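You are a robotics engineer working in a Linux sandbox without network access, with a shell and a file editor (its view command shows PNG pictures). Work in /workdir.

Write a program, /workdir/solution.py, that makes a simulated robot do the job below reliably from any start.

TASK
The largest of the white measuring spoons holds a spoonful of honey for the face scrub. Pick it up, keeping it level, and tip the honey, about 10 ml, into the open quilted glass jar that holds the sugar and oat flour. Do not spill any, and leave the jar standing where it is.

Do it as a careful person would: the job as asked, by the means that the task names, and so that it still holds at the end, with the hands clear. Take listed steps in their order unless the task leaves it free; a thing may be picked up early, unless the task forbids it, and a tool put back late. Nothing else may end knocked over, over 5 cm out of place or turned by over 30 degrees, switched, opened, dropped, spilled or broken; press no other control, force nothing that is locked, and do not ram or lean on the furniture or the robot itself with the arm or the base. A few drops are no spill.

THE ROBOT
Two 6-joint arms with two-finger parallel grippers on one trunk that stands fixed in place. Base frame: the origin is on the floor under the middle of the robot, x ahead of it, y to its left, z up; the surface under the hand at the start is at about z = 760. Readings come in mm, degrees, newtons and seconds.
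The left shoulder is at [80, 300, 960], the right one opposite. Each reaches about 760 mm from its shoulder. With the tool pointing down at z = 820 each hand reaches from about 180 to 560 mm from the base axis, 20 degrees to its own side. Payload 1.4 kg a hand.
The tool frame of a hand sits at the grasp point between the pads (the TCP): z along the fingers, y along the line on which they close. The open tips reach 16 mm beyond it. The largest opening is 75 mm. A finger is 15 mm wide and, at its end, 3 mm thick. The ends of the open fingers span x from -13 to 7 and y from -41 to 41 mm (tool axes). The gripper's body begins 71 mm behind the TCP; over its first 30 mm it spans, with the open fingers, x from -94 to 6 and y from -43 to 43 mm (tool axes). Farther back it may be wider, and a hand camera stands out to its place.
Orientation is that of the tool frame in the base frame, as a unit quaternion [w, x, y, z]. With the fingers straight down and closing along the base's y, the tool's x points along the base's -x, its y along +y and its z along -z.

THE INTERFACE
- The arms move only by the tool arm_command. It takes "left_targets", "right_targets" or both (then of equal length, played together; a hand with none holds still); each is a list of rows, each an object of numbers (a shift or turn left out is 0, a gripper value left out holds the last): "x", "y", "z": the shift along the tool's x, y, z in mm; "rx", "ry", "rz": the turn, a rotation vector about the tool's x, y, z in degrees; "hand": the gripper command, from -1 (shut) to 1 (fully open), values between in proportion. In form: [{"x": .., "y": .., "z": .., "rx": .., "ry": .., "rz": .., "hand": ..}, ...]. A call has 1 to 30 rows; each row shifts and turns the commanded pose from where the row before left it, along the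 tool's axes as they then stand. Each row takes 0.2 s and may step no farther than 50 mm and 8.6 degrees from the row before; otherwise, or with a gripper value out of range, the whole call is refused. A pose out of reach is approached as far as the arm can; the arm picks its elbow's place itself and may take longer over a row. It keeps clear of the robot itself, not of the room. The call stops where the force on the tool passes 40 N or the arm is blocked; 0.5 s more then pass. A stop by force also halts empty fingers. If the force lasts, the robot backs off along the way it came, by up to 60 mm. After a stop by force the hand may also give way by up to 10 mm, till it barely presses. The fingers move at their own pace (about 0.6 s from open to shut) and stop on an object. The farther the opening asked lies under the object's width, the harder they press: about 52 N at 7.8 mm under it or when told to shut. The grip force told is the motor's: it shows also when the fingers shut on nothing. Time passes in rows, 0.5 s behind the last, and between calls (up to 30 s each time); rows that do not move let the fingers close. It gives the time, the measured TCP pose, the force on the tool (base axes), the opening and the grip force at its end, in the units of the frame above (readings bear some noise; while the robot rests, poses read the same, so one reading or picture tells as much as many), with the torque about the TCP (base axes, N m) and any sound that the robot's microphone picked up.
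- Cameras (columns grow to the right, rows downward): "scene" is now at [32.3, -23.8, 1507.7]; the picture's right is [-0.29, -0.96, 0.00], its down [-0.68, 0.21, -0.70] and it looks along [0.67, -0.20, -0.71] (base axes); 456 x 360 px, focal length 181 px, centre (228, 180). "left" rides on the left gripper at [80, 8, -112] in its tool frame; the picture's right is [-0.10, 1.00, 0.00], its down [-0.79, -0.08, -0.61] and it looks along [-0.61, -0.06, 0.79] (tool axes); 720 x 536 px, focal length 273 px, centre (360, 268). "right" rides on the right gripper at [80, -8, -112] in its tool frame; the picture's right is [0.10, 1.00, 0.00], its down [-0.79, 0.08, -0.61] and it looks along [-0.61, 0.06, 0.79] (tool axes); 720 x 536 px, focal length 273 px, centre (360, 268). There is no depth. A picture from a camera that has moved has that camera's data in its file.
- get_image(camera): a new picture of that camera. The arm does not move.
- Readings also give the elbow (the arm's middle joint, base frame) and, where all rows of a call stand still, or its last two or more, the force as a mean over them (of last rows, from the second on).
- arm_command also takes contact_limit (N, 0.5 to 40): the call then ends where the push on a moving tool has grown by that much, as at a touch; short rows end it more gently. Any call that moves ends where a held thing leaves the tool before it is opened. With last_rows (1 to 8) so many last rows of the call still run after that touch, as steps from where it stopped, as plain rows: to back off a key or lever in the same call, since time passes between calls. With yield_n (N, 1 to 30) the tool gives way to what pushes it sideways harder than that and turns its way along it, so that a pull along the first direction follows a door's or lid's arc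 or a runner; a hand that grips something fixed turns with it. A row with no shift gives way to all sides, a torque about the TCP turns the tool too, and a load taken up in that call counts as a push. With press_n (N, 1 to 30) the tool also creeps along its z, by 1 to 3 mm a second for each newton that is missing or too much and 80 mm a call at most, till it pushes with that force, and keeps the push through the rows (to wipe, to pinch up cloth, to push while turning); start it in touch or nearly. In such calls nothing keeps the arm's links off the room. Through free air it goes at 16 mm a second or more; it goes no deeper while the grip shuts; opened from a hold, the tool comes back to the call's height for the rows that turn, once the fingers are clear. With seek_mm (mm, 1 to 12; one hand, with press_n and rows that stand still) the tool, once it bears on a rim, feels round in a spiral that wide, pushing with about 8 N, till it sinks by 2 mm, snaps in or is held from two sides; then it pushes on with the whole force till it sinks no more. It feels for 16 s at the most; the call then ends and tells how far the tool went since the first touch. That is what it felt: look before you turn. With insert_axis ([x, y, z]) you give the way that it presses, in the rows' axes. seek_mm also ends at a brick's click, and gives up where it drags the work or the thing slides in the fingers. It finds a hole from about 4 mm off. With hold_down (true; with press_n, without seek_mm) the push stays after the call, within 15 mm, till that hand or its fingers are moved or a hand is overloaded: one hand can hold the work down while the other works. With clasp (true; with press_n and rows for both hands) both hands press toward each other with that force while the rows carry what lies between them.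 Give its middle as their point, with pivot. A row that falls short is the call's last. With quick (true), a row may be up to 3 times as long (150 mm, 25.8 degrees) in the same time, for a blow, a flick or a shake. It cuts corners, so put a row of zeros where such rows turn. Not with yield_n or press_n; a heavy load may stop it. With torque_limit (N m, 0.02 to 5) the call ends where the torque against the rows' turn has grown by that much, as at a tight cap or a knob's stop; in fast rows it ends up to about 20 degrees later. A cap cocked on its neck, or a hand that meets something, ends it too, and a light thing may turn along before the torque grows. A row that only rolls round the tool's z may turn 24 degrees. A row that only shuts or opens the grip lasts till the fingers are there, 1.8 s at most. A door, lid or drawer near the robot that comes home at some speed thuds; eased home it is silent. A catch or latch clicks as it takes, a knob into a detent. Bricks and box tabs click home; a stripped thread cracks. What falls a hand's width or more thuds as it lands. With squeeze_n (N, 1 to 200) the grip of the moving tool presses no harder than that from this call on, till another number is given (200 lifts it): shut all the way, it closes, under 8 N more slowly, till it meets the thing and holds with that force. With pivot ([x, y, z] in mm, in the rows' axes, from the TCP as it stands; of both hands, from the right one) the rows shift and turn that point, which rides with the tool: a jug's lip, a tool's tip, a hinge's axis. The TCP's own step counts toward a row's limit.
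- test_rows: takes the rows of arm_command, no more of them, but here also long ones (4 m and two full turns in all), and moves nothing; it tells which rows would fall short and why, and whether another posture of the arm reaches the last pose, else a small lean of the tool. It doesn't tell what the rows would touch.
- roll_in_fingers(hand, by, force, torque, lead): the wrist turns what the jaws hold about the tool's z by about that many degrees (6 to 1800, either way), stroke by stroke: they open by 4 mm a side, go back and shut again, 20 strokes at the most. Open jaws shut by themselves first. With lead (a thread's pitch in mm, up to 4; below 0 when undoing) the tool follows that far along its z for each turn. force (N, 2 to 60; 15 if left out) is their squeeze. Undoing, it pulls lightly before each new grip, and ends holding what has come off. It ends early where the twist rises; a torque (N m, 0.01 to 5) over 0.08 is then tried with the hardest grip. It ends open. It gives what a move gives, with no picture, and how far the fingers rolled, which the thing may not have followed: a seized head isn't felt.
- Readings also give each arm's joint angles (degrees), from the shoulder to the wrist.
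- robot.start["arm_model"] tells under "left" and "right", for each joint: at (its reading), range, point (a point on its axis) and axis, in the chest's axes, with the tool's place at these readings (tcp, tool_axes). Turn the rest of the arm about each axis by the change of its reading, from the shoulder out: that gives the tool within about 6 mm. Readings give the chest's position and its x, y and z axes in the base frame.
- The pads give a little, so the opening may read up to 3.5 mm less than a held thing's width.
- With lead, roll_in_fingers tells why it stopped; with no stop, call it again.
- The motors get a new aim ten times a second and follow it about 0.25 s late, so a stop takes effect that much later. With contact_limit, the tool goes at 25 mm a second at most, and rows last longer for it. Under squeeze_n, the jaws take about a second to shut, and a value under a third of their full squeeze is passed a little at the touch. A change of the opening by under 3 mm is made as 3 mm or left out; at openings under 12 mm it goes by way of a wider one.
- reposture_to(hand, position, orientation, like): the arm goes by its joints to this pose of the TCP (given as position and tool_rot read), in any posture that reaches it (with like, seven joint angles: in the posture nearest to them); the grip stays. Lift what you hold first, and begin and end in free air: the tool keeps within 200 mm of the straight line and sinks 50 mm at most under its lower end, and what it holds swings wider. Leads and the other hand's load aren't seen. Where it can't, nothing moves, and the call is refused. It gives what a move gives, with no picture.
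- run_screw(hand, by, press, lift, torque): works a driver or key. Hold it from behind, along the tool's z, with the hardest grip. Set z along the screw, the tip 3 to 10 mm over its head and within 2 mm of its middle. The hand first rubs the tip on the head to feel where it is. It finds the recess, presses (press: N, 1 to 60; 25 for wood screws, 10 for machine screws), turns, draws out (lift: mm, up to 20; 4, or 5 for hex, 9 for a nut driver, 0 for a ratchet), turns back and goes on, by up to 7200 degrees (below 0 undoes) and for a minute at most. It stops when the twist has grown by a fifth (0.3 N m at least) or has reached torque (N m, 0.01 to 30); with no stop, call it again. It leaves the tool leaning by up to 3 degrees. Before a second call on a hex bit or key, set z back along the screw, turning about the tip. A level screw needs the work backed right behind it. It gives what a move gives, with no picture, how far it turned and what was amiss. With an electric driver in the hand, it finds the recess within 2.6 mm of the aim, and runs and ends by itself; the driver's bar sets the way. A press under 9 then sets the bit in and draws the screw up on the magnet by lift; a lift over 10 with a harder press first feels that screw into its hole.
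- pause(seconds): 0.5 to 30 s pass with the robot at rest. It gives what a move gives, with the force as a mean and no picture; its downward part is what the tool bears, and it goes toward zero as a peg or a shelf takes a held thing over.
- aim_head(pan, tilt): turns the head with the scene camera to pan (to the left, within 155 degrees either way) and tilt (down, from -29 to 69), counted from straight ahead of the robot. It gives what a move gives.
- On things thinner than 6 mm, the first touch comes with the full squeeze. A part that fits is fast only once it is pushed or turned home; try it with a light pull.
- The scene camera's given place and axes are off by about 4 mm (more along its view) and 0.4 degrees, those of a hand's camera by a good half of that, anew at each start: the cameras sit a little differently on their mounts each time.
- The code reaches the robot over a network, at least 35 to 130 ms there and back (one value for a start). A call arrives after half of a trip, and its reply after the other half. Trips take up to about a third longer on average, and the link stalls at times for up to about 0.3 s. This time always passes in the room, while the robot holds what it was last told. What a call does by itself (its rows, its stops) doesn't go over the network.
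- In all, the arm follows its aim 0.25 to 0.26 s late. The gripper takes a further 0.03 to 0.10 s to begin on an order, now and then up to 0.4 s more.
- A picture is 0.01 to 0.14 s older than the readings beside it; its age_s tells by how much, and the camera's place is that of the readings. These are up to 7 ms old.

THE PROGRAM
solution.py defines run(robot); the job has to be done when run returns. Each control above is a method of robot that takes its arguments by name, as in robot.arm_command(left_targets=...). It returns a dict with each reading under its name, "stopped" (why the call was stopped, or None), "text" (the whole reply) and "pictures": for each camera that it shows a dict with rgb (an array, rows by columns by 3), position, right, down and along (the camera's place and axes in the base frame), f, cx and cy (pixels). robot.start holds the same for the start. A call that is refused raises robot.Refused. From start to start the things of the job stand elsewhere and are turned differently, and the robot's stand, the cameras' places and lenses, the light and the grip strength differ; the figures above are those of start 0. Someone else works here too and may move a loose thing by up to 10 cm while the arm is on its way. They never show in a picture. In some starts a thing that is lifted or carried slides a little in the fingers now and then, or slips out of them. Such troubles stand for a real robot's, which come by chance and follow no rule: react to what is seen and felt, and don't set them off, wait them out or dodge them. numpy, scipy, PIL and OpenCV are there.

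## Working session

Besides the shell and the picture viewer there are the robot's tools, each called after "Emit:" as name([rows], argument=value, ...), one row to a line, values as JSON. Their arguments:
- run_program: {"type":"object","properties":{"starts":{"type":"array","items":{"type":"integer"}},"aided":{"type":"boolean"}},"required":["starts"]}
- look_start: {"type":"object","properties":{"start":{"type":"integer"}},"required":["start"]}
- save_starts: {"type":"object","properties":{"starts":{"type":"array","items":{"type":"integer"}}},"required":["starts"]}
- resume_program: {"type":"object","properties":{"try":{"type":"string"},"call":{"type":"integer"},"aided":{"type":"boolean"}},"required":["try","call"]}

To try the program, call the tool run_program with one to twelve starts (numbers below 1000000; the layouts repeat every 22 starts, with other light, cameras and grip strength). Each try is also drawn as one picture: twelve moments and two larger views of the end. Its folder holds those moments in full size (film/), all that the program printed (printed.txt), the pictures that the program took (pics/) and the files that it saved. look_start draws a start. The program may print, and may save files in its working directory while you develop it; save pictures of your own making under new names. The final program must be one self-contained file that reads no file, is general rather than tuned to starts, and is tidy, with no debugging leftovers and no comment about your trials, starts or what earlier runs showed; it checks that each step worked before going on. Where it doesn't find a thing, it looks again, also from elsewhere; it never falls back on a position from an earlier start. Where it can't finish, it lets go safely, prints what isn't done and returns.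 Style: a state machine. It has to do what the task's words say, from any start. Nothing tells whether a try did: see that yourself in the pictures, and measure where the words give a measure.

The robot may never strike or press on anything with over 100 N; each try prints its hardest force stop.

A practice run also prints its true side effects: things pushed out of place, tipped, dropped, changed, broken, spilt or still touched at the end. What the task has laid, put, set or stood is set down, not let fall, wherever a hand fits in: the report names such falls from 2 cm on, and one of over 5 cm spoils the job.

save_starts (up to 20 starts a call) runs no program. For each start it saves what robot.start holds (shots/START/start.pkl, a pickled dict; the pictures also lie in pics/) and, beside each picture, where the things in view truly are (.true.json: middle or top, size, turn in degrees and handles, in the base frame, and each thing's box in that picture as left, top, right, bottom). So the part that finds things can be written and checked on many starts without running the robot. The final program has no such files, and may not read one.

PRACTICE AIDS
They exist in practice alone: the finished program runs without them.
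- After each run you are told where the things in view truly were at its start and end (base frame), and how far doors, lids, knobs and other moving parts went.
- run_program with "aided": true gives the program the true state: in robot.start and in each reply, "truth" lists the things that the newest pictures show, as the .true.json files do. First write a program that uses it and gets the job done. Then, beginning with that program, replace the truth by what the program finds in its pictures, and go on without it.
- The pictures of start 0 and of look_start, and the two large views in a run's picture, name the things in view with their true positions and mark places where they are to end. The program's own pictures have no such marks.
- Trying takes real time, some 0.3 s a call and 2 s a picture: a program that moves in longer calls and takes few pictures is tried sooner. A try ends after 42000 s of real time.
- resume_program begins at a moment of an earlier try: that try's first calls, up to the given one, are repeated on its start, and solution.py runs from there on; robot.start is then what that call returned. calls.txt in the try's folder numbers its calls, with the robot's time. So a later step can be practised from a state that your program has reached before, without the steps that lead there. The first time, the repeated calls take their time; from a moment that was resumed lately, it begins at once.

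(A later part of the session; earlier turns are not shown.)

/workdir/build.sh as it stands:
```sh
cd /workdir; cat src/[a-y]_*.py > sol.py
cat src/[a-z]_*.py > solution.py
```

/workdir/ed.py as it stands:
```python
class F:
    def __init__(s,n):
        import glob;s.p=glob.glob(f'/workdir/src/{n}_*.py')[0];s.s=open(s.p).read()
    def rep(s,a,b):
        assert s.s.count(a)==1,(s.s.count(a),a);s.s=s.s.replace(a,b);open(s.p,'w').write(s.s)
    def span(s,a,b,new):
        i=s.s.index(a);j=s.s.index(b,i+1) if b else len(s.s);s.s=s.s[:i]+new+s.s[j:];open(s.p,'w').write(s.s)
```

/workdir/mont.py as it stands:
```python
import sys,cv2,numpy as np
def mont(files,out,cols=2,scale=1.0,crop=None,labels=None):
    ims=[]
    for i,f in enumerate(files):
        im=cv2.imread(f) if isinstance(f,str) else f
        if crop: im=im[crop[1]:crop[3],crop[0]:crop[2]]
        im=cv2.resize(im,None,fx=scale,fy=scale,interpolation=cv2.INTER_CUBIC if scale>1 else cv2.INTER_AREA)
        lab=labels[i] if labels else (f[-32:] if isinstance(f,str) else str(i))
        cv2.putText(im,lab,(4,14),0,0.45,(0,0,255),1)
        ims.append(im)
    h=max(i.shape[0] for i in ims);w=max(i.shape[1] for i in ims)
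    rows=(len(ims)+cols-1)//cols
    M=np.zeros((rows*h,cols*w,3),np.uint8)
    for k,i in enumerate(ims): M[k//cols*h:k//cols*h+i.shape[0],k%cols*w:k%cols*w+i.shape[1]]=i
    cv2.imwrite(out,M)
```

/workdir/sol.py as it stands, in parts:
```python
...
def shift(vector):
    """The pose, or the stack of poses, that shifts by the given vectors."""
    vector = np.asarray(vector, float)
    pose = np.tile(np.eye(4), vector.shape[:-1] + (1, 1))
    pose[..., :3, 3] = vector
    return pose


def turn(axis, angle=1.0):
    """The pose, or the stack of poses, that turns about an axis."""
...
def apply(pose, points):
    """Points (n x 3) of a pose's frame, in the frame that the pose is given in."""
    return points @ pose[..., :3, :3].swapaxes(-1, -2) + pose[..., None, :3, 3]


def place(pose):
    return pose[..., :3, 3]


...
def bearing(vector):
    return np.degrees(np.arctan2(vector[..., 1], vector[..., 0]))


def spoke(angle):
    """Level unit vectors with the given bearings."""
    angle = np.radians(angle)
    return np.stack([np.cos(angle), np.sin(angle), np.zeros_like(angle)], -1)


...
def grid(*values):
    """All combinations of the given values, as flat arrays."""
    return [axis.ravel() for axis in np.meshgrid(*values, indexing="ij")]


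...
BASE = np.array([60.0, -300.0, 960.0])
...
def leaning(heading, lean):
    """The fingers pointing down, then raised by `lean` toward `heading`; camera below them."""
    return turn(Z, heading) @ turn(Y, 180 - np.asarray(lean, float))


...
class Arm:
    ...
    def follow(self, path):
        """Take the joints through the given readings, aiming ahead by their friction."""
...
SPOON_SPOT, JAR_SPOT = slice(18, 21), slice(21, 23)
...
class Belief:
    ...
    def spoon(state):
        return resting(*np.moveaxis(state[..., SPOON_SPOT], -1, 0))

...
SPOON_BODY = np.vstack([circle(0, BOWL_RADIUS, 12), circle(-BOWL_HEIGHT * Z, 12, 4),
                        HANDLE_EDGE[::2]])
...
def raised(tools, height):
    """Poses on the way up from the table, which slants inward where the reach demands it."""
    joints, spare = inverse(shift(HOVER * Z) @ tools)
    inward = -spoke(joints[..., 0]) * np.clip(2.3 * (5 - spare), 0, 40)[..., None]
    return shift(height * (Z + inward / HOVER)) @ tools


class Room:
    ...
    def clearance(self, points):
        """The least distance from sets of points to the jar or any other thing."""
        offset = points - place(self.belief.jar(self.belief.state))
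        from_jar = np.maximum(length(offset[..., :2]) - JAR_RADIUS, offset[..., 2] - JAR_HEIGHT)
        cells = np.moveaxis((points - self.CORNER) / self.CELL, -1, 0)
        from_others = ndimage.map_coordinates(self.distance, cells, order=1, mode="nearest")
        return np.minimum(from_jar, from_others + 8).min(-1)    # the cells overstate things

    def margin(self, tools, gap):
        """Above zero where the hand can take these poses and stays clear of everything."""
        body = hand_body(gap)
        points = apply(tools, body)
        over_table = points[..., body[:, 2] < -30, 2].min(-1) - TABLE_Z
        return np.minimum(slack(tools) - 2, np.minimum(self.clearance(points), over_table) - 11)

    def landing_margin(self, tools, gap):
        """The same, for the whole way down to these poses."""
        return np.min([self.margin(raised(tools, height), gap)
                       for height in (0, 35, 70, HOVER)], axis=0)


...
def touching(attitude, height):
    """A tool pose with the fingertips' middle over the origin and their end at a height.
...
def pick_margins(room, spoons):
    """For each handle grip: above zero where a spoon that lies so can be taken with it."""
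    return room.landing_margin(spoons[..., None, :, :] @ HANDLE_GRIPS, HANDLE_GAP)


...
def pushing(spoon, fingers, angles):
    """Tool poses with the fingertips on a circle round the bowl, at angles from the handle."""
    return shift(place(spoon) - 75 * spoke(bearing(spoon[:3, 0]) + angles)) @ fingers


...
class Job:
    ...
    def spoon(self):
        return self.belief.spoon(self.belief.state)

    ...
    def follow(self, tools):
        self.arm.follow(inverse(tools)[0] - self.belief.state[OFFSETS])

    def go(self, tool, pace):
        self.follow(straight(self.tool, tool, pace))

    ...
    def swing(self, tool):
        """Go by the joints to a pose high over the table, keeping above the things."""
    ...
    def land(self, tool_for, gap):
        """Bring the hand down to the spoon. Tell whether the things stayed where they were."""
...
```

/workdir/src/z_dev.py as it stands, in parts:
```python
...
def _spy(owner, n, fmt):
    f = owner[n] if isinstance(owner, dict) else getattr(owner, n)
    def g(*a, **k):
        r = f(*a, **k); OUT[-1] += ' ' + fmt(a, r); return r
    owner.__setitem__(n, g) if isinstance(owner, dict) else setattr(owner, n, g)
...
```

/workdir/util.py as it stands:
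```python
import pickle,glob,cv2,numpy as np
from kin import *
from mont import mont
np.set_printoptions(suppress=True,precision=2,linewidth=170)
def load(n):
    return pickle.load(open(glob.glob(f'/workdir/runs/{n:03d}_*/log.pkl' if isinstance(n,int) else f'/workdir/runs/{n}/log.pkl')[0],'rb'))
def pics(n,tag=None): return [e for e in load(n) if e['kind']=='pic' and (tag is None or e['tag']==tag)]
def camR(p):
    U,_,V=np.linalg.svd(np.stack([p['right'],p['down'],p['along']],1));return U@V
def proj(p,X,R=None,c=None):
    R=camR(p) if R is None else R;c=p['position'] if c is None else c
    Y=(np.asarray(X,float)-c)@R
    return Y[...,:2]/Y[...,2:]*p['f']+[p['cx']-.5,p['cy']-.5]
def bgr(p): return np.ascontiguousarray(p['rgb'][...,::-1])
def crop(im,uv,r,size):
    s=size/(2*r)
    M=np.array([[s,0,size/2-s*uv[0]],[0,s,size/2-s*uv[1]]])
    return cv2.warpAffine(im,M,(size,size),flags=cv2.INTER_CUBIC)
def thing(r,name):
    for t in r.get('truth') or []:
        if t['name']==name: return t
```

Emit:
run_program(starts=[4,12,20], aided=true)

```text
start 4: the program ran to its end; ended at 26 s after 11 calls; force stops 0; side effects: none; picture: runs/011_start4/film.png
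truly, at the start (base frame, mm): large measuring spoon middle [690.0, -70.0, 769.0], turned 126.0 degrees; quilted glass jar middle [513.0, -85.0, 811.0], turned 168.0 degrees; vanilla cap middle [510.0, 345.0, 858.0], turned -78.0 degrees; vanilla extract bottle middle [510.0, 345.0, 811.0], turned -78.0 degrees; metal screw band middle [535.0, 249.0, 768.0], turned -60.0 degrees; small measuring spoon middle [541.0, -299.0, 765.0], turned -2.0 degrees; flat metal lid middle [535.0, 248.0, 761.0], turned -76.0 degrees; medium measuring spoon middle [559.0, -250.0, 766.0], turned 7.0 degrees; mixing spatula middle [520.0, -175.0, 762.0], turned -12.0 degrees; kitchen scale middle [525.0, -475.0, 769.0], turned -90.0 degrees; honey bottle middle [566.0, 141.0, 788.0], turned -66.0 degrees; lid middle [550.0, 485.0, 834.0], turned -105.0 degrees; kitchen scale tare button middle [439.0, -530.0, 779.0], slid to -0.0 (shut 0.0, open 2.0); tea tree oil bottle middle [550.0, 485.0, 800.0], turned -105.0 degrees; honey cap middle [643.0, 175.0, 788.0], turned -66.0 degrees; honey flip lid middle [655.0, 180.0, 789.0], turned to 0.0 degrees (shut 0.0, open 165.0)
truly, at the end (base frame, mm): large measuring spoon middle [690.0, -70.0, 769.0], turned 126.0 degrees; quilted glass jar middle [513.0, -85.0, 811.0], turned 168.0 degrees; vanilla cap middle [510.0, 345.0, 858.0], turned -78.0 degrees; vanilla extract bottle middle [510.0, 345.0, 811.0], turned -78.0 degrees; metal screw band middle [535.0, 249.0, 768.0], turned -60.0 degrees; flat metal lid middle [535.0, 248.0, 761.0], turned -76.0 degrees; mixing spatula middle [520.0, -175.0, 762.0], turned -12.0 degrees; honey bottle middle [566.0, 141.0, 788.0], turned -66.0 degrees; lid middle [550.0, 485.0, 834.0],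 turned -105.0 degrees; tea tree oil bottle middle [550.0, 485.0, 800.0], turned -105.0 degrees; honey cap middle [643.0, 175.0, 788.0], turned -66.0 degrees; honey flip lid middle [655.0, 180.0, 789.0], turned to 0.0 degrees (shut 0.0, open 165.0); gift jar lid middle [505.0, 600.0, 811.0], turned -90.0 degrees; small gift jar middle [505.0, 600.0, 788.0], turned -90.0 degrees; ramekin middle [765.0, -230.0, 783.0], turned -90.0 degrees; brown sugar tub lid middle [735.0, 435.0, 832.0], turned -76.0 degrees
truly, parts that move: kitchen scale tare button slides from 0 (shut) to 2 (open) mm: -0 at the start, -0 to -0 on the way, -0 at the end; honey flip lid turns from 0 (shut) to 165 (open) degrees: 0 at the start, 0 to 0 on the way, 0 at the end
Not done: Failure('the hand cannot get at the spoon')
search survey choose

start 12: the program ran to its end; ended at 249 s after 122 calls; force stops 0; side effects: none; picture: runs/011_start12/film.png
truly, at the start (base frame, mm): large measuring spoon middle [643.0, -74.0, 769.0], turned 154.0 degrees; quilted glass jar middle [523.0, 8.0, 811.0], turned -9.0 degrees; vanilla cap middle [510.0, 345.0, 858.0], turned -78.0 degrees; vanilla extract bottle middle [510.0, 345.0, 811.0], turned -78.0 degrees; metal screw band middle [535.0, 249.0, 768.0], turned -60.0 degrees; small measuring spoon middle [541.0, -299.0, 765.0], turned -2.0 degrees; flat metal lid middle [535.0, 248.0, 761.0], turned -76.0 degrees; medium measuring spoon middle [559.0, -250.0, 766.0], turned 7.0 degrees; mixing spatula middle [520.0, -175.0, 762.0], turned -12.0 degrees; kitchen scale middle [525.0, -475.0, 769.0], turned -90.0 degrees; lid middle [550.0, 485.0, 834.0], turned -105.0 degrees; honey bottle middle [566.0, 141.0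, 788.0], turned -66.0 degrees; kitchen scale tare button middle [439.0, -530.0, 779.0], slid to -0.0 (shut 0.0, open 2.0); tea tree oil bottle middle [550.0, 485.0, 800.0], turned -105.0 degrees; honey cap middle [643.0, 175.0, 788.0], turned -66.0 degrees; honey flip lid middle [655.0, 180.0, 789.0], turned to 0.0 degrees (shut 0.0, open 165.0)
truly, at the end (base frame, mm): large measuring spoon middle [361.0, -40.0, 769.0], turned 126.0 degrees; quilted glass jar middle [523.0, 8.0, 811.0], turned -9.0 degrees; vanilla cap middle [510.0, 345.0, 858.0], turned -78.0 degrees; vanilla extract bottle middle [510.0, 345.0, 811.0], turned -78.0 degrees; metal screw band middle [535.0, 249.0, 768.0], turned -60.0 degrees; flat metal lid middle [535.0, 248.0, 761.0], turned -76.0 degrees; lid middle [585.0, 415.0, 834.0], turned -80.0 degrees; lavender oil bottle middle [585.0, 415.0, 800.0], turned -80.0 degrees; lid middle [550.0, 485.0, 834.0], turned -105.0 degrees; honey bottle middle [566.0, 141.0, 788.0], turned -66.0 degrees; tea tree oil bottle middle [550.0, 485.0, 800.0], turned -105.0 degrees; honey cap middle [643.0, 175.0, 788.0], turned -66.0 degrees; honey flip lid middle [655.0, 180.0, 789.0], turned to 0.0 degrees (shut 0.0, open 165.0); mixing spatula middle [518.0, -180.0, 762.0], turned -17.0 degrees; gift jar lid middle [505.0, 600.0, 811.0], turned -90.0 degrees; small gift jar middle [505.0, 600.0, 788.0], turned -90.0 degrees
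truly, parts that move: kitchen scale tare button slides from 0 (shut) to 2 (open) mm: -0 at the start, -0 to -0 on the way, -0 at the end; honey flip lid turns from 0 (shut) to 165 (open) degrees: 0 at the start, 0 to 0 on the way, 0 at the end
MOVED relocate 72.7 mixing spatula [520.0, -175.0, 762.0] [518.0, -179.0, 762.0]
search survey choose turn_handle relocate choose fetch relocate choose pick lift sight_jar pour put_down

start 20: the program ran to its end; ended at 129 s after 69 calls; force stops 0; side effects: none; picture: runs/011_start20/film.png
truly, at the start (base frame, mm): large measuring spoon middle [657.0, -65.0, 769.0], turned -122.0 degrees; quilted glass jar middle [438.0, -21.0, 811.0], turned -54.0 degrees; vanilla cap middle [460.0, 345.0, 858.0], turned -78.0 degrees; vanilla extract bottle middle [460.0, 345.0, 811.0], turned -78.0 degrees; small measuring spoon middle [491.0, -299.0, 765.0], turned -2.0 degrees; metal screw band middle [485.0, 249.0, 768.0], turned -60.0 degrees; flat metal lid middle [485.0, 248.0, 761.0], turned -76.0 degrees; medium measuring spoon middle [509.0, -250.0, 766.0], turned 7.0 degrees; mixing spatula middle [470.0, -175.0, 762.0], turned -12.0 degrees; lid middle [500.0, 485.0, 834.0], turned -105.0 degrees; kitchen scale middle [475.0, -475.0, 769.0], turned -90.0 degrees; honey bottle middle [516.0, 141.0, 788.0], turned -66.0 degrees; tea tree oil bottle middle [500.0, 485.0, 800.0], turned -105.0 degrees; kitchen scale tare button middle [389.0, -530.0, 779.0], slid to -0.0 (shut 0.0, open 2.0); honey cap middle [593.0, 175.0, 788.0], turned -66.0 degrees; honey flip lid middle [605.0, 180.0, 789.0], turned to 0.0 degrees (shut 0.0, open 165.0)
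truly, at the end (base frame, mm): large measuring spoon middle [615.0, -50.0, 769.0], turned -138.0 degrees; quilted glass jar middle [438.0, -21.0, 811.0], turned -54.0 degrees; vanilla cap middle [460.0, 345.0, 858.0], turned -78.0 degrees; vanilla extract bottle middle [460.0, 345.0, 811.0], turned -78.0 degrees; metal screw band middle [485.0, 249.0, 768.0], turned -60.0 degrees; flat metal lid middle [485.0, 248.0, 761.0], turned -76.0 degrees; lid middle [535.0, 415.0, 834.0], turned -80.0 degrees; lavender oil bottle middle [535.0, 415.0, 800.0], turned -80.0 degrees; lid middle [500.0, 485.0, 834.0], turned -105.0 degrees; honey bottle middle [516.0, 141.0, 788.0], turned -66.0 degrees; tea tree oil bottle middle [500.0, 485.0, 800.0], turned -105.0 degrees; honey cap middle [593.0, 175.0, 788.0], turned -66.0 degrees; honey flip lid middle [605.0, 180.0, 789.0], turned to 0.0 degrees (shut 0.0, open 165.0); mixing spatula middle [470.0, -175.0, 762.0], turned -12.0 degrees; gift jar lid middle [455.0, 600.0, 811.0], turned -90.0 degrees; brown sugar tub lid middle [685.0, 435.0, 832.0], turned -76.0 degrees
truly, parts that move: kitchen scale tare button slides from 0 (shut) to 2 (open) mm: -0 at the start, -0 to -0 on the way, -0 at the end; honey flip lid turns from 0 (shut) to 165 (open) degrees: 0 at the start, 0 to 0 on the way, 0 at the end
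Not done: Failure('the hand cannot get at the spoon')
search survey choose turn_handle relocate choose fetch relocate choose
```

```bash
cd /workdir && for s in 12 20; do echo "## $s"; grep -m1 'choose' runs/011_start$s/trace.txt; grep 'cmd' runs/011_start$s/trace.txt | tail -n +6| cut -c1-170 | head -30; done
```

```text
## 12
== choose 30.4 ([[-0.73, 0.38, -0.57], [0.08, 0.88, 0.48], [0.68, 0.3, -0.67]], (np.float64(22.0), np.float64(-83.0)))
  cmd 43.6 tip [682.  -57.8 796.2] F [-0.8, 0.6, 3.1] ('bowl', array([603.2, -54.6, 769. ]), 154.0, 0)
  cmd 44.5 tip [683.2 -57.8 794.2] F [-13.7, -3.9, 1.6] ('bowl', array([603.2, -54.6, 769. ]), 154.0, 0)
  cmd 46.9 tip [681.4 -58.2 773.8] F [-8.8, -2.9, 2.1] ('bowl', array([603.2, -54.6, 769. ]), 154.0, 0)
  cmd 48.5 tip [682.6 -60.4 765.6] F [1.6, 0.6, 1.7] ('bowl', array([603.2, -54.6, 769. ]), 154.0, 0)
  cmd 50.9 tip [678.6 -81.2 765.9] F [4.3, 2.1, -0.5] ('bowl', array([601. , -61.2, 769. ]), 149.0, 0)
  cmd 53.1 tip [ 666.3 -105.   766.7] F [6.4, 3.2, -1.0] ('bowl', array([594.1, -71.4, 769. ]), 138.0, 2)
  cmd 55.4 tip [ 645.4 -120.4  767.3] F [8.7, 2.5, -2.4] ('bowl', array([581.7, -78.1, 769. ]), 128.0, 3)
  cmd 57.6 tip [ 622.6 -128.1  767.5] F [4.5, 2.0, -1.2] ('bowl', array([567.5, -79.3, 769. ]), 119.0, 3)
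  cmd 59.8 tip [ 597.4 -129.5  767.8] F [6.4, 1.4, -2.0] ('bowl', array([549.4, -80.9, 769. ]), 112.0, 1)
  cmd 61.2 tip [ 585.5 -126.3  767.3] F [4.1, -0.7, -1.2] ('bowl', array([538.1, -78.6, 769. ]), 111.0, 1)
  cmd 63.4 tip [ 586.4 -127.6  787.8] F [2.1, 0.3, -4.2] ('bowl', array([537.1, -78.6, 769. ]), 111.0, 0)
  cmd 64.2 tip [ 587.6 -127.   790.1] F [-0.3, 0.3, -3.4] ('bowl', array([537.1, -78.6, 769. ]), 111.0, 0)
## 20
== choose 26.9 ([[-0.41, -0.59, -0.7], [-0.63, 0.74, -0.25], [0.66, 0.33, -0.67]], (np.float64(-22.0), np.float64(113.0)))
  cmd 39.8 tip [701.7 -56.6 801.7] F [-16.5, -5.0, 1.6] ('bowl', array([ 633.5, -102.6,  769. ]), -122.0, 0)
  cmd 40.9 tip [703.3 -55.2 801.4] F [1.8, 1.9, 2.5] ('bowl', array([ 633.5, -102.6,  769. ]), -122.0, 0)
  cmd 43.3 tip [704.2 -53.6 780.2] F [-8.3, -3.6, 1.5] ('bowl', array([ 633.5, -102.6,  769. ]), -122.0, 0)
  cmd 45.7 tip [708.1 -52.2 767.4] F [-13.4, -5.6, 3.1] ('bowl', array([ 633.5, -102.6,  769. ]), -122.0, 0)
  cmd 46.9 tip [708.9 -54.1 768.1] F [6.0, 2.6, -0.8] ('bowl', array([ 633.5, -102.6,  769. ]), -122.0, 0)
  cmd 48.1 tip [708.4 -52.6 769.5] F [-8.4, -3.7, 0.9] ('bowl', array([ 633.5, -102.6,  769. ]), -122.0, 0)
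  cmd 49.6 tip [708.9 -54.1 767.9] F [1.9, 0.9, 2.0] ('bowl', array([ 633.5, -102.6,  769. ]), -122.0, 0)
  cmd 50.8 tip [705.9 -52.5 767.9] F [0.2, -0.8, 1.2] ('bowl', array([ 633.5, -102.6,  769. ]), -122.0, 0)
  cmd 53.3 tip [697.5 -43.  768.5] F [2.5, 0.3, -0.1] ('bowl', array([ 633.5, -102.6,  769. ]), -122.0, 0)
  cmd 55.5 tip [671.3 -25.1 768.6] F [7.7, 2.5, -1.2] ('bowl', array([619.6, -94.9, 769. ]), -109.0, 0)
  cmd 57.7 tip [643.2 -20.3 768.5] F [6.0, 1.4, -1.6] ('bowl', array([604.6, -95. , 769. ]), -97.0, 3)
  cmd 60.0 tip [621.  -27.8 767.8] F [5.0, 2.3, -1.7] ('bowl', array([ 583.1, -100.1,  769. ]), -95.0, 0)
  cmd 62.2 tip [600.2 -38.8 767.7] F [8.4, 4.5, -2.7] ('bowl', array([ 561.1, -106.1,  769. ]), -95.0, 0)
  cmd 64.5 tip [580.8 -59.9 767.1] F [5.0, 3.8, -1.9] ('bowl', array([ 538.6, -119. ,  769. ]), -97.0, 0)
  cmd 66.7 tip [572.9 -83.5 766.5] F [3.4, 2.5, -1.8] ('bowl', array([ 528.8, -127.9,  769. ]), -98.0, 0)
  cmd 68.9 tip [571.8 -81.4 787.7] F [0.9, 0.1, -3.1] ('bowl', array([ 529.6, -128. ,  769. ]), -97.0, 0)
  cmd 69.8 tip [573.5 -80.2 792.3] F [1.8, 1.0, -2.2] ('bowl', array([ 529.6, -128. ,  769. ]), -97.0, 0)
```

```bash
cd /workdir && grep 'pic' runs/011_start20/trace.txt | head -10 | cut -c1-200; ls runs/011_start20/film runs/011_start20/pics | head -50
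```

```text
pic 0 5.9 tcp [ 444.6 -134.7 1022.6] gap 75.0 bel [-44.3   0.  768.9] 0 0 true ([657.0, -65.0, 769.0], -122.0, 0) (1.0) S0.45 (0.9) J0.65 (1.0)
pic 1 13.1 tcp [508.3 -50.8 993.2] gap 75.0 bel [670.7 -64.2 768.9] -124 0 true ([657.0, -65.0, 769.0], -122.0, 0) (0.2) S0.65 (1.2) J0.51 (1.3)
pic 2 23.8 tcp [ 514.8 -126.4  971.1] gap 75.0 bel [667.2 -57.5 768.9] -123 0 true ([657.0, -65.0, 769.0], -122.0, 0) (0.4) S0.63 (2.2) J0.47 (1.8)
pic 3 26.9 tcp [474.8 -47.3 981.7] gap 75.0 bel [664.7 -63.4 768.9] -122 0 true ([657.0, -65.0, 769.0], -122.0, 0) (0.5) S0.55 (1.9) J0.69 (1.3)
pic 4 34.0 tcp [675.8 -66.  903.9] gap 0.0 bel [662.7 -61.4 768.9] -122 0 true ([657.0, -65.0, 769.0], -122.0, 0) J0.17
pic 5 37.3 tcp [685.9 -63.  849.4] gap 0.0 bel [662.7 -61.4 768.9] -122 0 true ([657.0, -65.0, 769.0], -122.0, 0) (1.8) J0.12
pic 6 40.9 tcp [692.6 -60.6 811.9] gap 0.0 bel [664.7 -62.3 768.9] -122 0 true ([657.0, -65.0, 769.0], -122.0, 0) (1.9) J0.12
pic 7 50.8 tcp [695.3 -57.9 778.6] gap 0.0 bel [665.2 -61.8 768.9] -122 0 true ([657.0, -65.0, 769.0], -122.0, 0) (1.5) J0.00
pic 8 77.2 tcp [ 488.9 -102.2  986.4] gap 74.8 bel [ 597.  -101.8  768.9] 4 0 true ([535.0, -84.0, 769.0], -97.0, 0) (0.6) S0.89 (0.4) J0.55 (1.3)
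pic 9 80.4 tcp [449.  -66.1 986.5] gap 74.8 bel [541.4 -82.2 768.9] -97 0 true ([535.0, -84.0, 769.0], -97.0, 0) (0.5) S0.70 (1.7) J0.81 (0.8)
runs/011_start20/film:
00_0s.png
01_13s.png
02_27s.png
03_33s.png
04_46s.png
05_58s.png
06_70s.png
07_86s.png
08_98s.png
09_104s.png
10_121s.png
11_129s.png

runs/011_start20/pics:
000_left.json
000_left.png
000_right.json
000_right.png
000_scene.json
000_scene.png
005_right.json
005_right.png
008_right.json
008_right.png
012_right.json
012_right.png
015_right.json
015_right.png
020_right.json
020_right.png
023_right.json
023_right.png
027_right.json
027_right.png
036_right.json
036_right.png
053_right.json
053_right.png
055_right.json
055_right.png
059_right.json
059_right.png
061_right.json
061_right.png
064_right.json
064_right.png
071_right.json
071_right.png
085_right.json
```

View /workdir/runs/011_start20/film.png

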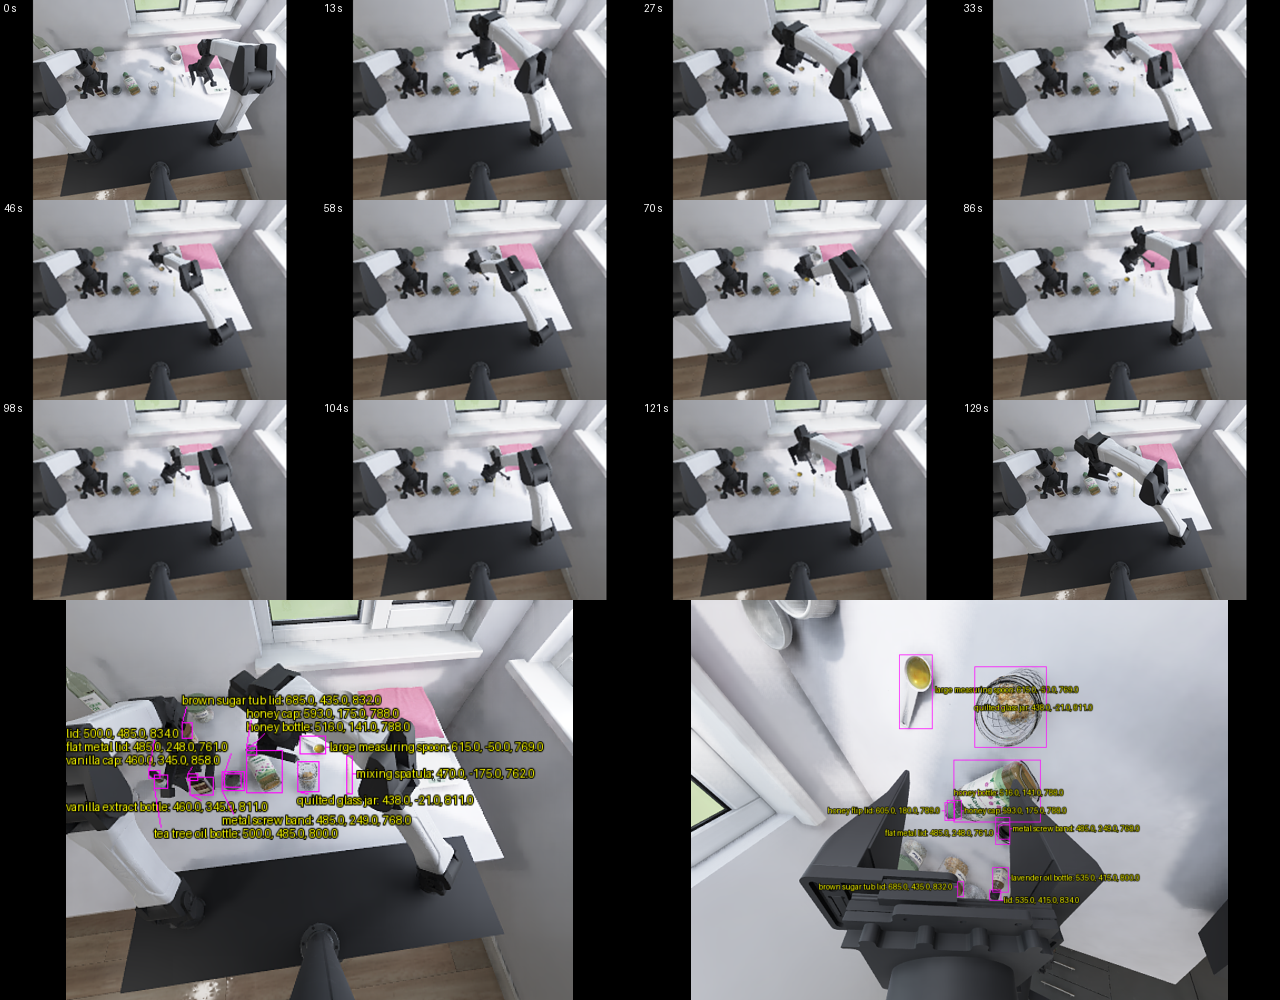

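```bash
cd /workdir && python3 - <<'E'
from ed import F
f=F('e')
f.span("def pushing(","def plan_fetch",'''def pushing(spoon, stroke, share):
    """Tool poses along a stroke, which leads the fingertips on a circle round the bowl.

    A stroke holds the fingers' pose, the circle's radius, and how far the handle is to swing.
    """
    fingers, lever, angle = stroke
    begin, end = -np.sign(angle) * np.degrees(np.divide.outer([26, 14], lever))
    handle = bearing(-spoon[:3, 0]) + begin + share * (angle + end - begin)
    return shift(place(spoon) + np.asarray(lever)[..., None] * spoke(handle)) @ fingers


def plan_turn(room, spoon):
    """A stroke with the shut fingertips that swings the handle toward where it can be taken."""
    swings, leans, rolls, levers = grid(np.arange(-60, 61, 10), [0, 15, 25, 32, 38, 43, 48],
                                        np.arange(-100, 101, 20), [65, 75, 85])
    attitudes = leaning(bearing(place(spoon) - BASE) + swings, leans) @ turn(Z, rolls)
    fingers = touching(attitudes, 1.5)
    flanks = apply(attitudes, FINGER_FLANKS)
    angles = np.arange(-220, 221, 5)
    picks = pick_margins(room, spoon @ turn(Z, angles)).max(-1)
    picks = ndimage.uniform_filter1d(np.minimum(picks, 14), 3)
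    swept = spoon @ turn(Z, np.linspace(angles, 0, 20, endpoint=False))
    free = room.clearance(apply(swept, SPOON_BODY)).min(0) > 15
    if not (free & (picks > 2)).any():
        return None
    angle = np.clip(angles[np.where(free, picks - abs(angles) / 10, -99).argmax()], -60, 60)
    tools = pushing(spoon, (fingers, levers, angle), np.linspace(0, 1, 5)[:, None])
    margins = np.minimum(room.margin(tools, 0).min(0), room.landing_margin(tools[[0, -1]], 0).min(0))
    ahead = spoke(bearing(-spoon[:3, 0]) + np.copysign(90, angle) + np.linspace(0, angle, 4))
    overhang = np.degrees(np.arctan2(flanks @ ahead.T, flanks[..., 2:])).max((1, 2))
    merit = np.minimum(margins, 4) - np.maximum(overhang, 15) + levers / 3 - abs(rolls) / 20 - abs(swings) / 20
    best = np.where(margins > 0, merit, -np.inf).argmax()
    print(angle, swings[best], leans[best], rolls[best], levers[best], overhang[best].round(), margins[best].round())
    return (fingers[best], levers[best], angle) if margins[best] > 0 else None


''')
f.rep("HANDLE_GAP = 46.0","FINGER_FLANKS = np.array([[0, 0.2, -1], [0, -0.2, -1], [-0.9, 0, -1]])  # up from the shut tips\nHANDLE_GAP = 46.0")
f=F('f')
f.span("        fingers, begin, end = self.plan","    def fetch",'''        stroke = self.plan
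        if self.land(lambda spoon: pushing(spoon, stroke, 0), 0):
            self.follow(pushing(self.spoon, stroke, np.linspace(0, 1, 30)))
            self.go(raised(pushing(self.spoon, stroke, 0.93), 25), 5)
            self.belief.state[SPOON_SPOT] += stroke[-1] * Z
        return self.relocate

''')
f=F('z')
f.rep("_spy(globals(), 'plan_turn', lambda a, r: str(r and (r[0][:3, :3].round(2).T.tolist(), r[1:])))\n","")
f.rep("_run = run","Job.pick = lambda self: print('PICK')\n_run = run")
E
sh build.sh; cat t9.py
```

```text
from t5 import *
def verdict(P,b):
    Ci=np.linalg.inv(b.camera(P,b.state));v=np.where(P.things(),1,-1).astype(np.float32)
    v[P.cover(apply(Ci@b.spoon(b.state),SPOON_BODY))]=-1;v[P.cover(apply(Ci@b.jar(b.state),JAR_BODY))]=0
    return v*P.open
ims=[]
for n in sys.argv[1:]:
    b,Ps=runit(n,False);P0=mk(pics(n)[0])[0];t0=time.time();room=Room([(P,verdict(P,b)) for P in [P0]+Ps[:3]+Ps[4:]],b);t1=time.time()
    H=(room.distance==0).sum(-1);ims.append(cv2.applyColorMap((np.clip(H*14+(H>0)*25,0,255)).astype(np.uint8)[::-1,::-1],cv2.COLORMAP_TURBO))
    S,J=b.spoon(b.state),b.jar(b.state);pt=plan_turn(room,S);t2=time.time();pf=plan_fetch(room,S);t3=time.time();pp=plan_pour(room,J,HANDLE_GRIPS[0]);t4=time.time()
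    print(n[9:],'pick %.0f'%pick_margins(room,S).max(),'turn',pt and (int(pt[2]),inverse(pushing(S,pt[0],pt[1]))[0].round(),room.landing_margin(pushing(S,pt[0],np.array(pt[1:])),0)),'fetch',pf and step_between(S,pf[1])[[0,1,5]].round(),pt and 'then %.0f'%pick_margins(room,S@turn(Z,pt[2]-17*np.sign(pt[1]))).max(),np.diff([t0,t1,t2,t3,t4]))
mont(ims,'v/a.png',4,2)
```

Emit:
run_program(starts=[11,12,6], aided=true)

```text
start 11: the program ran to its end; ended at 177 s after 105 calls; force stops 0; side effects: none; picture: runs/012_start11/film.png
truly, at the start (base frame, mm): large measuring spoon middle [657.0, -156.0, 769.0], turned -87.0 degrees; quilted glass jar middle [561.0, -49.0, 811.0], turned -90.0 degrees; vanilla cap middle [510.0, 245.0, 858.0], turned -78.0 degrees; vanilla extract bottle middle [510.0, 245.0, 811.0], turned -78.0 degrees; mixing spatula middle [520.0, -275.0, 762.0], turned -12.0 degrees; tea tree oil bottle middle [550.0, 385.0, 800.0], turned -105.0 degrees; lavender oil bottle middle [585.0, 315.0, 800.0], turned -80.0 degrees; medium measuring spoon middle [559.0, -350.0, 766.0], turned 7.0 degrees; metal screw band middle [535.0, 149.0, 768.0], turned -60.0 degrees; gift jar lid middle [505.0, 500.0, 811.0], turned -90.0 degrees; flat metal lid middle [535.0, 148.0, 761.0], turned -76.0 degrees; small gift jar middle [505.0, 500.0, 788.0], turned -90.0 degrees; honey bottle middle [566.0, 41.0, 788.0], turned -66.0 degrees; kitchen scale middle [525.0, -575.0, 769.0], turned -90.0 degrees; brown sugar tub lid middle [735.0, 335.0, 832.0], turned -76.0 degrees; eucalyptus oil bottle middle [465.0, 625.0, 800.0], turned -70.0 degrees
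truly, at the end (base frame, mm): large measuring spoon middle [608.0, -181.0, 769.0], turned -40.0 degrees; quilted glass jar middle [561.0, -49.0, 811.0], turned -90.0 degrees; vanilla cap middle [510.0, 245.0, 858.0], turned -78.0 degrees; vanilla extract bottle middle [510.0, 245.0, 811.0], turned -78.0 degrees; lid middle [585.0, 315.0, 834.0], turned -80.0 degrees; tea tree oil bottle middle [550.0, 385.0, 800.0], turned -105.0 degrees; lavender oil bottle middle [585.0, 315.0, 800.0], turned -80.0 degrees; metal screw band middle [535.0, 149.0, 768.0], turned -60.0 degrees; gift jar lid middle [505.0, 500.0, 811.0], turned -90.0 degrees; flat metal lid middle [535.0, 148.0, 761.0], turned -76.0 degrees; small gift jar middle [505.0, 500.0, 788.0], turned -90.0 degrees; honey bottle middle [566.0, 41.0, 788.0], turned -66.0 degrees; mixing spatula middle [520.0, -275.0, 762.0], turned -12.0 degrees; medium measuring spoon middle [559.0, -350.0, 766.0], turned 7.0 degrees; honey cap middle [643.0, 75.0, 788.0], turned -66.0 degrees; honey flip lid middle [655.0, 80.0, 789.0], turned to 0.0 degrees (shut 0.0, open 165.0)
truly, parts that move: honey flip lid turns from 0 (shut) to 165 (open) degrees: 0 at the start, 0 to 0 on the way, 0 at the end
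60 10 38 0 85 39.0 4.0
60 10 38 0 85 39.0 3.0
60 10 38 0 85 39.0 4.0
60 10 38 0 85 39.0 4.0
60 10 38 0 85 39.0 4.0
60 10 38 0 85 39.0 4.0
PICK
search survey choose turn_handle relocate choose turn_handle relocate choose turn_handle relocate choose turn_handle relocate choose turn_handle relocate choose turn_handle relocate choose

start 12: the program ran to its end; ended at 72 s after 37 calls; force stops 0; side effects: none; picture: runs/012_start12/film.png
truly, at the start (base frame, mm): large measuring spoon middle [643.0, -74.0, 769.0], turned 154.0 degrees; quilted glass jar middle [523.0, 8.0, 811.0], turned -9.0 degrees; vanilla cap middle [510.0, 345.0, 858.0], turned -78.0 degrees; vanilla extract bottle middle [510.0, 345.0, 811.0], turned -78.0 degrees; metal screw band middle [535.0, 249.0, 768.0], turned -60.0 degrees; small measuring spoon middle [541.0, -299.0, 765.0], turned -2.0 degrees; flat metal lid middle [535.0, 248.0, 761.0], turned -76.0 degrees; medium measuring spoon middle [559.0, -250.0, 766.0], turned 7.0 degrees; mixing spatula middle [520.0, -175.0, 762.0], turned -12.0 degrees; kitchen scale middle [525.0, -475.0, 769.0], turned -90.0 degrees; lid middle [550.0, 485.0, 834.0], turned -105.0 degrees; honey bottle middle [566.0, 141.0, 788.0], turned -66.0 degrees; kitchen scale tare button middle [439.0, -530.0, 779.0], slid to -0.0 (shut 0.0, open 2.0); tea tree oil bottle middle [550.0, 485.0, 800.0], turned -105.0 degrees; honey cap middle [643.0, 175.0, 788.0], turned -66.0 degrees; honey flip lid middle [655.0, 180.0, 789.0], turned to 0.0 degrees (shut 0.0, open 165.0)
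truly, at the end (base frame, mm): large measuring spoon middle [594.0, -113.0, 769.0], turned 112.0 degrees; quilted glass jar middle [523.0, 8.0, 811.0], turned -9.0 degrees; vanilla cap middle [510.0, 345.0, 858.0], turned -78.0 degrees; vanilla extract bottle middle [510.0, 345.0, 811.0], turned -78.0 degrees; metal screw band middle [535.0, 249.0, 768.0], turned -60.0 degrees; flat metal lid middle [535.0, 248.0, 761.0], turned -76.0 degrees; lid middle [585.0, 415.0, 834.0], turned -80.0 degrees; lavender oil bottle middle [585.0, 415.0, 800.0], turned -80.0 degrees; lid middle [550.0, 485.0, 834.0], turned -105.0 degrees; honey bottle middle [566.0, 141.0, 788.0], turned -66.0 degrees; mixing spatula middle [520.0, -175.0, 762.0], turned -12.0 degrees; tea tree oil bottle middle [550.0, 485.0, 800.0], turned -105.0 degrees; medium measuring spoon middle [559.0, -250.0, 766.0], turned 7.0 degrees; honey cap middle [643.0, 175.0, 788.0], turned -66.0 degrees; honey flip lid middle [655.0, 180.0, 789.0], turned to 0.0 degrees (shut 0.0, open 165.0); small measuring spoon middle [541.0, -299.0, 765.0], turned -2.0 degrees
truly, parts that move: kitchen scale tare button slides from 0 (shut) to 2 (open) mm: -0 at the start, -0 to -0 on the way, -0 at the end; honey flip lid turns from 0 (shut) to 165 (open) degrees: 0 at the start, 0 to 0 on the way, 0 at the end
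-60 0 43 0 75 44.0 4.0
Not done: Failure('the hand cannot get at the spoon')
search survey choose turn_handle relocate choose

start 6: the program ran to its end; ended at 131 s after 68 calls; force stops 0; side effects: none; picture: runs/012_start6/film.png
truly, at the start (base frame, mm): large measuring spoon middle [647.0, -7.0, 769.0], turned 137.0 degrees; quilted glass jar middle [511.0, 51.0, 811.0], turned -90.0 degrees; vanilla cap middle [460.0, 345.0, 858.0], turned -78.0 degrees; vanilla extract bottle middle [460.0, 345.0, 811.0], turned -78.0 degrees; small measuring spoon middle [491.0, -299.0, 765.0], turned -2.0 degrees; metal screw band middle [485.0, 249.0, 768.0], turned -60.0 degrees; flat metal lid middle [485.0, 248.0, 761.0], turned -76.0 degrees; medium measuring spoon middle [509.0, -250.0, 766.0], turned 7.0 degrees; mixing spatula middle [470.0, -175.0, 762.0], turned -12.0 degrees; lid middle [500.0, 485.0, 834.0], turned -105.0 degrees; honey bottle middle [516.0, 141.0, 788.0], turned -66.0 degrees; kitchen scale middle [475.0, -475.0, 769.0], turned -90.0 degrees; tea tree oil bottle middle [500.0, 485.0, 800.0], turned -105.0 degrees; kitchen scale tare button middle [389.0, -530.0, 779.0], slid to -0.0 (shut 0.0, open 2.0); gift jar lid middle [455.0, 600.0, 811.0], turned -90.0 degrees; brown sugar tub lid middle [685.0, 435.0, 832.0], turned -76.0 degrees
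truly, at the end (base frame, mm): large measuring spoon middle [563.0, -23.0, 769.0], turned 65.0 degrees; quilted glass jar middle [511.0, 51.0, 811.0], turned -90.0 degrees; vanilla cap middle [460.0, 345.0, 858.0], turned -78.0 degrees; vanilla extract bottle middle [460.0, 345.0, 811.0], turned -78.0 degrees; metal screw band middle [485.0, 249.0, 768.0], turned -60.0 degrees; flat metal lid middle [485.0, 248.0, 761.0], turned -76.0 degrees; lid middle [500.0, 485.0, 834.0], turned -105.0 degrees; honey bottle middle [516.0, 141.0, 788.0], turned -66.0 degrees; tea tree oil bottle middle [500.0, 485.0, 800.0], turned -105.0 degrees; honey cap middle [593.0, 175.0, 788.0], turned -66.0 degrees; honey flip lid middle [605.0, 180.0, 789.0], turned to 0.0 degrees (shut 0.0, open 165.0); mixing spatula middle [470.0, -175.0, 762.0], turned -12.0 degrees; medium measuring spoon middle [509.0, -250.0, 766.0], turned 7.0 degrees; gift jar lid middle [455.0, 600.0, 811.0], turned -90.0 degrees; brown sugar tub lid middle [685.0, 435.0, 832.0], turned -76.0 degrees; small gift jar middle [455.0, 600.0, 788.0], turned -90.0 degrees
truly, parts that move: kitchen scale tare button slides from 0 (shut) to 2 (open) mm: -0 at the start, -0 to -0 on the way, -0 at the end; honey flip lid turns from 0 (shut) to 165 (open) degrees: 0 at the start, 0 to 0 on the way, 0 at the end
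-60 10 43 -80 85 54.0 3.0
-35 0 32 20 85 30.0 4.0
PICK
search survey choose turn_handle relocate choose turn_handle relocate choose
```

```bash
cd /workdir && for s in 11 12 6; do echo "## $s"; grep 'cmd\|== turn' runs/012_start$s/trace.txt | sed "s/('bowl', array(//" | awk '/^==/{print;next} {split($0,a,"tip \\["); split(a[2],b,"]"); n=split(b[1],c," "); if(c[3]<775) print}' | cut -c1-120 > /tmp/t; if [ $s = 11 ]; then head -8 /tmp/t; tail -8 /tmp/t; else cat /tmp/t; fi; done
```

```text
## 11
== turn_handle 34.9
== turn_handle 57.6
== turn_handle 76.6
== turn_handle 96.4
== turn_handle 116.1
== turn_handle 136.4
  cmd 153.3 tip [ 673.4 -119.8  763.7] F [-12.3, -3.1, 2.7] [ 659.3, -200.2,  769. ]), -87.0, 0)
  cmd 154.4 tip [ 673.7 -119.1  764.3] F [-5.4, -1.4, 2.0] [ 659.3, -200.2,  769. ]), -87.0, 0)
== turn_handle 116.1
== turn_handle 136.4
  cmd 153.3 tip [ 673.4 -119.8  763.7] F [-12.3, -3.1, 2.7] [ 659.3, -200.2,  769. ]), -87.0, 0)
  cmd 154.4 tip [ 673.7 -119.1  764.3] F [-5.4, -1.4, 2.0] [ 659.3, -200.2,  769. ]), -87.0, 0)
  cmd 156.8 tip [ 654.6 -117.6  765.8] F [9.5, 1.8, -2.0] [ 657.2, -200.9,  769. ]), -82.0, 0)
  cmd 159.2 tip [ 624.4 -122.9  765.8] F [7.2, 0.8, -0.9] [ 651.7, -203.1,  769. ]), -65.0, 3)
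  cmd 161.4 tip [ 602.4 -132.9  766.8] F [4.9, 2.1, -1.5] [ 645.7, -204.4,  769. ]), -53.0, 3)
  cmd 163.2 tip [ 585.8 -147.6  767.5] F [4.6, 2.8, 0.1] [ 643.4, -209.1,  769. ]), -41.0, 3)
## 12
== turn_handle 30.3
  cmd 47.5 tip [685.2 -61.5 767.6] F [-3.1, -1.4, 1.9] [603.2, -54.6, 769. ]), 154.0, 0)
  cmd 48.7 tip [684.  -62.4 764.8] F [-2.3, -0.7, 1.3] [603.2, -54.6, 769. ]), 154.0, 0)
  cmd 51.1 tip [679.9 -78.4 766.1] F [14.1, 6.6, -1.4] [601.6, -57.9, 769. ]), 150.0, 0)
  cmd 53.3 tip [ 666.7 -105.9  765.8] F [11.5, 4.4, -2.0] [596.2, -66.1, 769. ]), 134.0, 0)
  cmd 55.5 tip [ 645.3 -118.6  765.1] F [6.7, 2.9, -1.2] [586.2, -69. , 769. ]), 121.0, 0)
  cmd 57.3 tip [ 629.1 -127.9  765.4] F [7.7, 3.4, -1.1] [578.4, -70.9, 769. ]), 112.0, 0)
## 6
== turn_handle 25.2
  cmd 44.3 tip [701.1 -11.1 768.8] F [-8.2, -4.4, 1.6] [614.6,  23.2, 769. ]), 137.0, 0)
  cmd 45.8 tip [699.  -11.7 762.5] F [6.0, 2.3, -1.7] [614.6,  23.2, 769. ]), 137.0, 0)
  cmd 47.0 tip [698.  -10.7 762.8] F [4.2, 1.3, -1.6] [614.6,  23.2, 769. ]), 137.0, 0)
  cmd 48.2 tip [697.7 -13.9 763.6] F [2.4, 1.2, -2.1] [614.6,  23.2, 769. ]), 137.0, 0)
  cmd 49.3 tip [696.8 -11.  763.4] F [10.2, 4.3, -3.2] [614.6,  23.2, 769. ]), 137.0, 0)
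  cmd 51.6 tip [685.1 -29.7 763.1] F [7.6, 3.4, -1.7] [612.9,  19.4, 769. ]), 131.0, 3)
  cmd 53.9 tip [663.5 -50.3 764.8] F [5.5, 2.4, -1.4] [605.9,  14.5, 769. ]), 117.0, 0)
  cmd 56.1 tip [637.4 -58.7 765.9] F [5.2, 1.3, -1.9] [597.5,  12.8, 769. ]), 105.0, 3)
  cmd 58.0 tip [619.4 -60.2 766.9] F [7.4, 3.2, -3.6] [590.6,  15. , 769. ]), 97.0, 3)
== turn_handle 74.6
  cmd 91.4 tip [632.8 -61.3 768.9] F [-7.1, -2.6, 1.5] [589.6,  15. , 769. ]), 97.0, 0)
  cmd 92.8 tip [630.2 -63.  764.9] F [-5.2, -1.9, 0.5] [589.6,  15. , 769. ]), 97.0, 0)
  cmd 95.3 tip [617.6 -64.9 764.1] F [13.0, 5.3, -0.5] [588.9,  14.2, 769. ]), 94.0, 0)
  cmd 97.5 tip [598.1 -70.5 763.7] F [8.5, 1.5, -0.8] [584.6,  14.1, 769. ]), 84.0, 0)
  cmd 99.8 tip [579.8 -69.7 763.5] F [6.8, 1.6, -1.3] [582.2,  15.6, 769. ]), 74.0, 0)
  cmd 101.6 tip [566.2 -66.2 763.6] F [4.9, 0.9, -0.7] [581.7,  17.1, 769. ]), 65.0, 0)
```

```bash
cd /workdir && grep -v cmd runs/012_start11/trace.txt | head -34 | sed 's/true ([^)]*)//' | cut -c1-150; python3 - <<'E'
from util import *
P=pics('012_start11')
idx=[3,4,5,8]+[i for i,e in enumerate(P) if e['tag']=='turn_handle'][-2:]
mont([bgr(P[i]['pic'])[:400] for i in idx],'v/a.png',3,0.8,labels=list(map(str,idx)))
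E
```

```text
== search 0
pic 0 5.9 tcp [ 445.9 -137.5 1024.4] gap 74.9 bel [-44.3   0.  768.9] 0 0  (1.9) S0.48 (1.4) J0.69 (1.5)
== survey 5.9
pic 1 13.9 tcp [ 503.9  -67.3 1030.1] gap 74.9 bel [ 645.3 -152.5  768.9] -79 0  (0.6) S0.95 (3.0) J0.77 (2.2)
pic 2 27.7 tcp [ 539.2 -194.5 1027.1] gap 74.9 bel [ 652.8 -144.3  768.9] -79 0  (0.4) S0.88 (3.5) J0.54 (1.3)
pic 3 34.9 tcp [ 533.2 -119.2  982.5] gap 74.9 bel [ 650.9 -149.2  768.9] -83 0  (0.4) S0.74 (2.1) J0.66 (0.8)
== choose 34.9
== turn_handle 34.9
pic 4 40.5 tcp [ 644.7 -118.2  901.9] gap 0.0 bel [ 650.6 -149.   768.9] -83 0  (2.2) J0.39
pic 5 43.9 tcp [ 656.2 -116.8  848. ] gap 0.0 bel [ 653.2 -150.   768.9] -84 0  (2.4) J0.26
pic 6 47.4 tcp [ 663.7 -116.7  807.9] gap 0.0 bel [ 651.8 -152.   768.9] -84 0 
== relocate 47.4
pic 7 54.5 tcp [ 535.  -140.2  971.4] gap 74.9 bel [ 651.8 -152.   768.9] -84 0  (0.5) S0.76 (0.7) J0.64 (1.7)
pic 8 57.6 tcp [522.9 -90.1 973. ] gap 74.9 bel [ 652.6 -150.4  768.9] -88 0  (0.3) S0.72 (1.4) J0.70 (2.7)
== choose 57.6
== turn_handle 57.6
pic 9 63.4 tcp [ 641.9 -123.5  892.1] gap 0.0 bel [ 652.2 -149.9  768.9] -88 0  (3.1) J0.47 (3.4)
pic 10 65.9 tcp [ 652.2 -121.9  843.2] gap 0.0 bel [ 650.6 -152.7  768.9] -88 0  (5.6) (0.7)
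== relocate 65.9
pic 11 72.7 tcp [ 545.1 -156.4  982.8] gap 74.9 bel [ 646.2 -154.3  768.9] -89 0  (0.3) S0.84 (0.5) J0.53 (4.0)
pic 12 76.6 tcp [523.2 -93.9 970.7] gap 74.9 bel [ 652.5 -155.8  768.9] -88 0  (0.2) S0.73 (1.7) J0.68 (2.2)
== choose 76.6
== turn_handle 76.6
pic 13 82.5 tcp [ 647.4 -127.   900.1] gap 0.0 bel [ 651.7 -155.2  768.9] -88 0  (2.0) J0.39
pic 14 85.8 tcp [ 656.6 -122.9  847.8] gap 0.0 bel [ 650.8 -154.8  768.9] -88 0  (6.1) (1.2)
== relocate 85.8
pic 15 92.5 tcp [ 548.1 -157.1  981.4] gap 74.6 bel [ 646.3 -155.   768.9] -89 0  (0.5) S0.86 (0.6) J0.53 (3.1)
pic 16 96.4 tcp [521.2 -93.8 977.2] gap 74.6 bel [ 652.  -156.4  768.9] -88 0  (0.5) S0.71 (1.4) J0.68 (1.7)
== choose 96.4
== turn_handle 96.4
pic 17 102.3 tcp [ 645.1 -126.6  903.5] gap 0.0 bel [ 651.1 -156.   768.9] -88 0  (2.0) J0.34
pic 18 105.7 tcp [ 655.1 -125.3  841.9] gap 0.0 bel [ 650.2 -155.7  768.9] -88 0  (5.1) (0.6)
== relocate 105.7
pic 19 112.4 tcp [ 544.3 -157.6  978.4] gap 74.9 bel [ 646.  -156.1  768.9] -88 0  (0.2) S0.86 (0.5) J0.57 (2.3)
```

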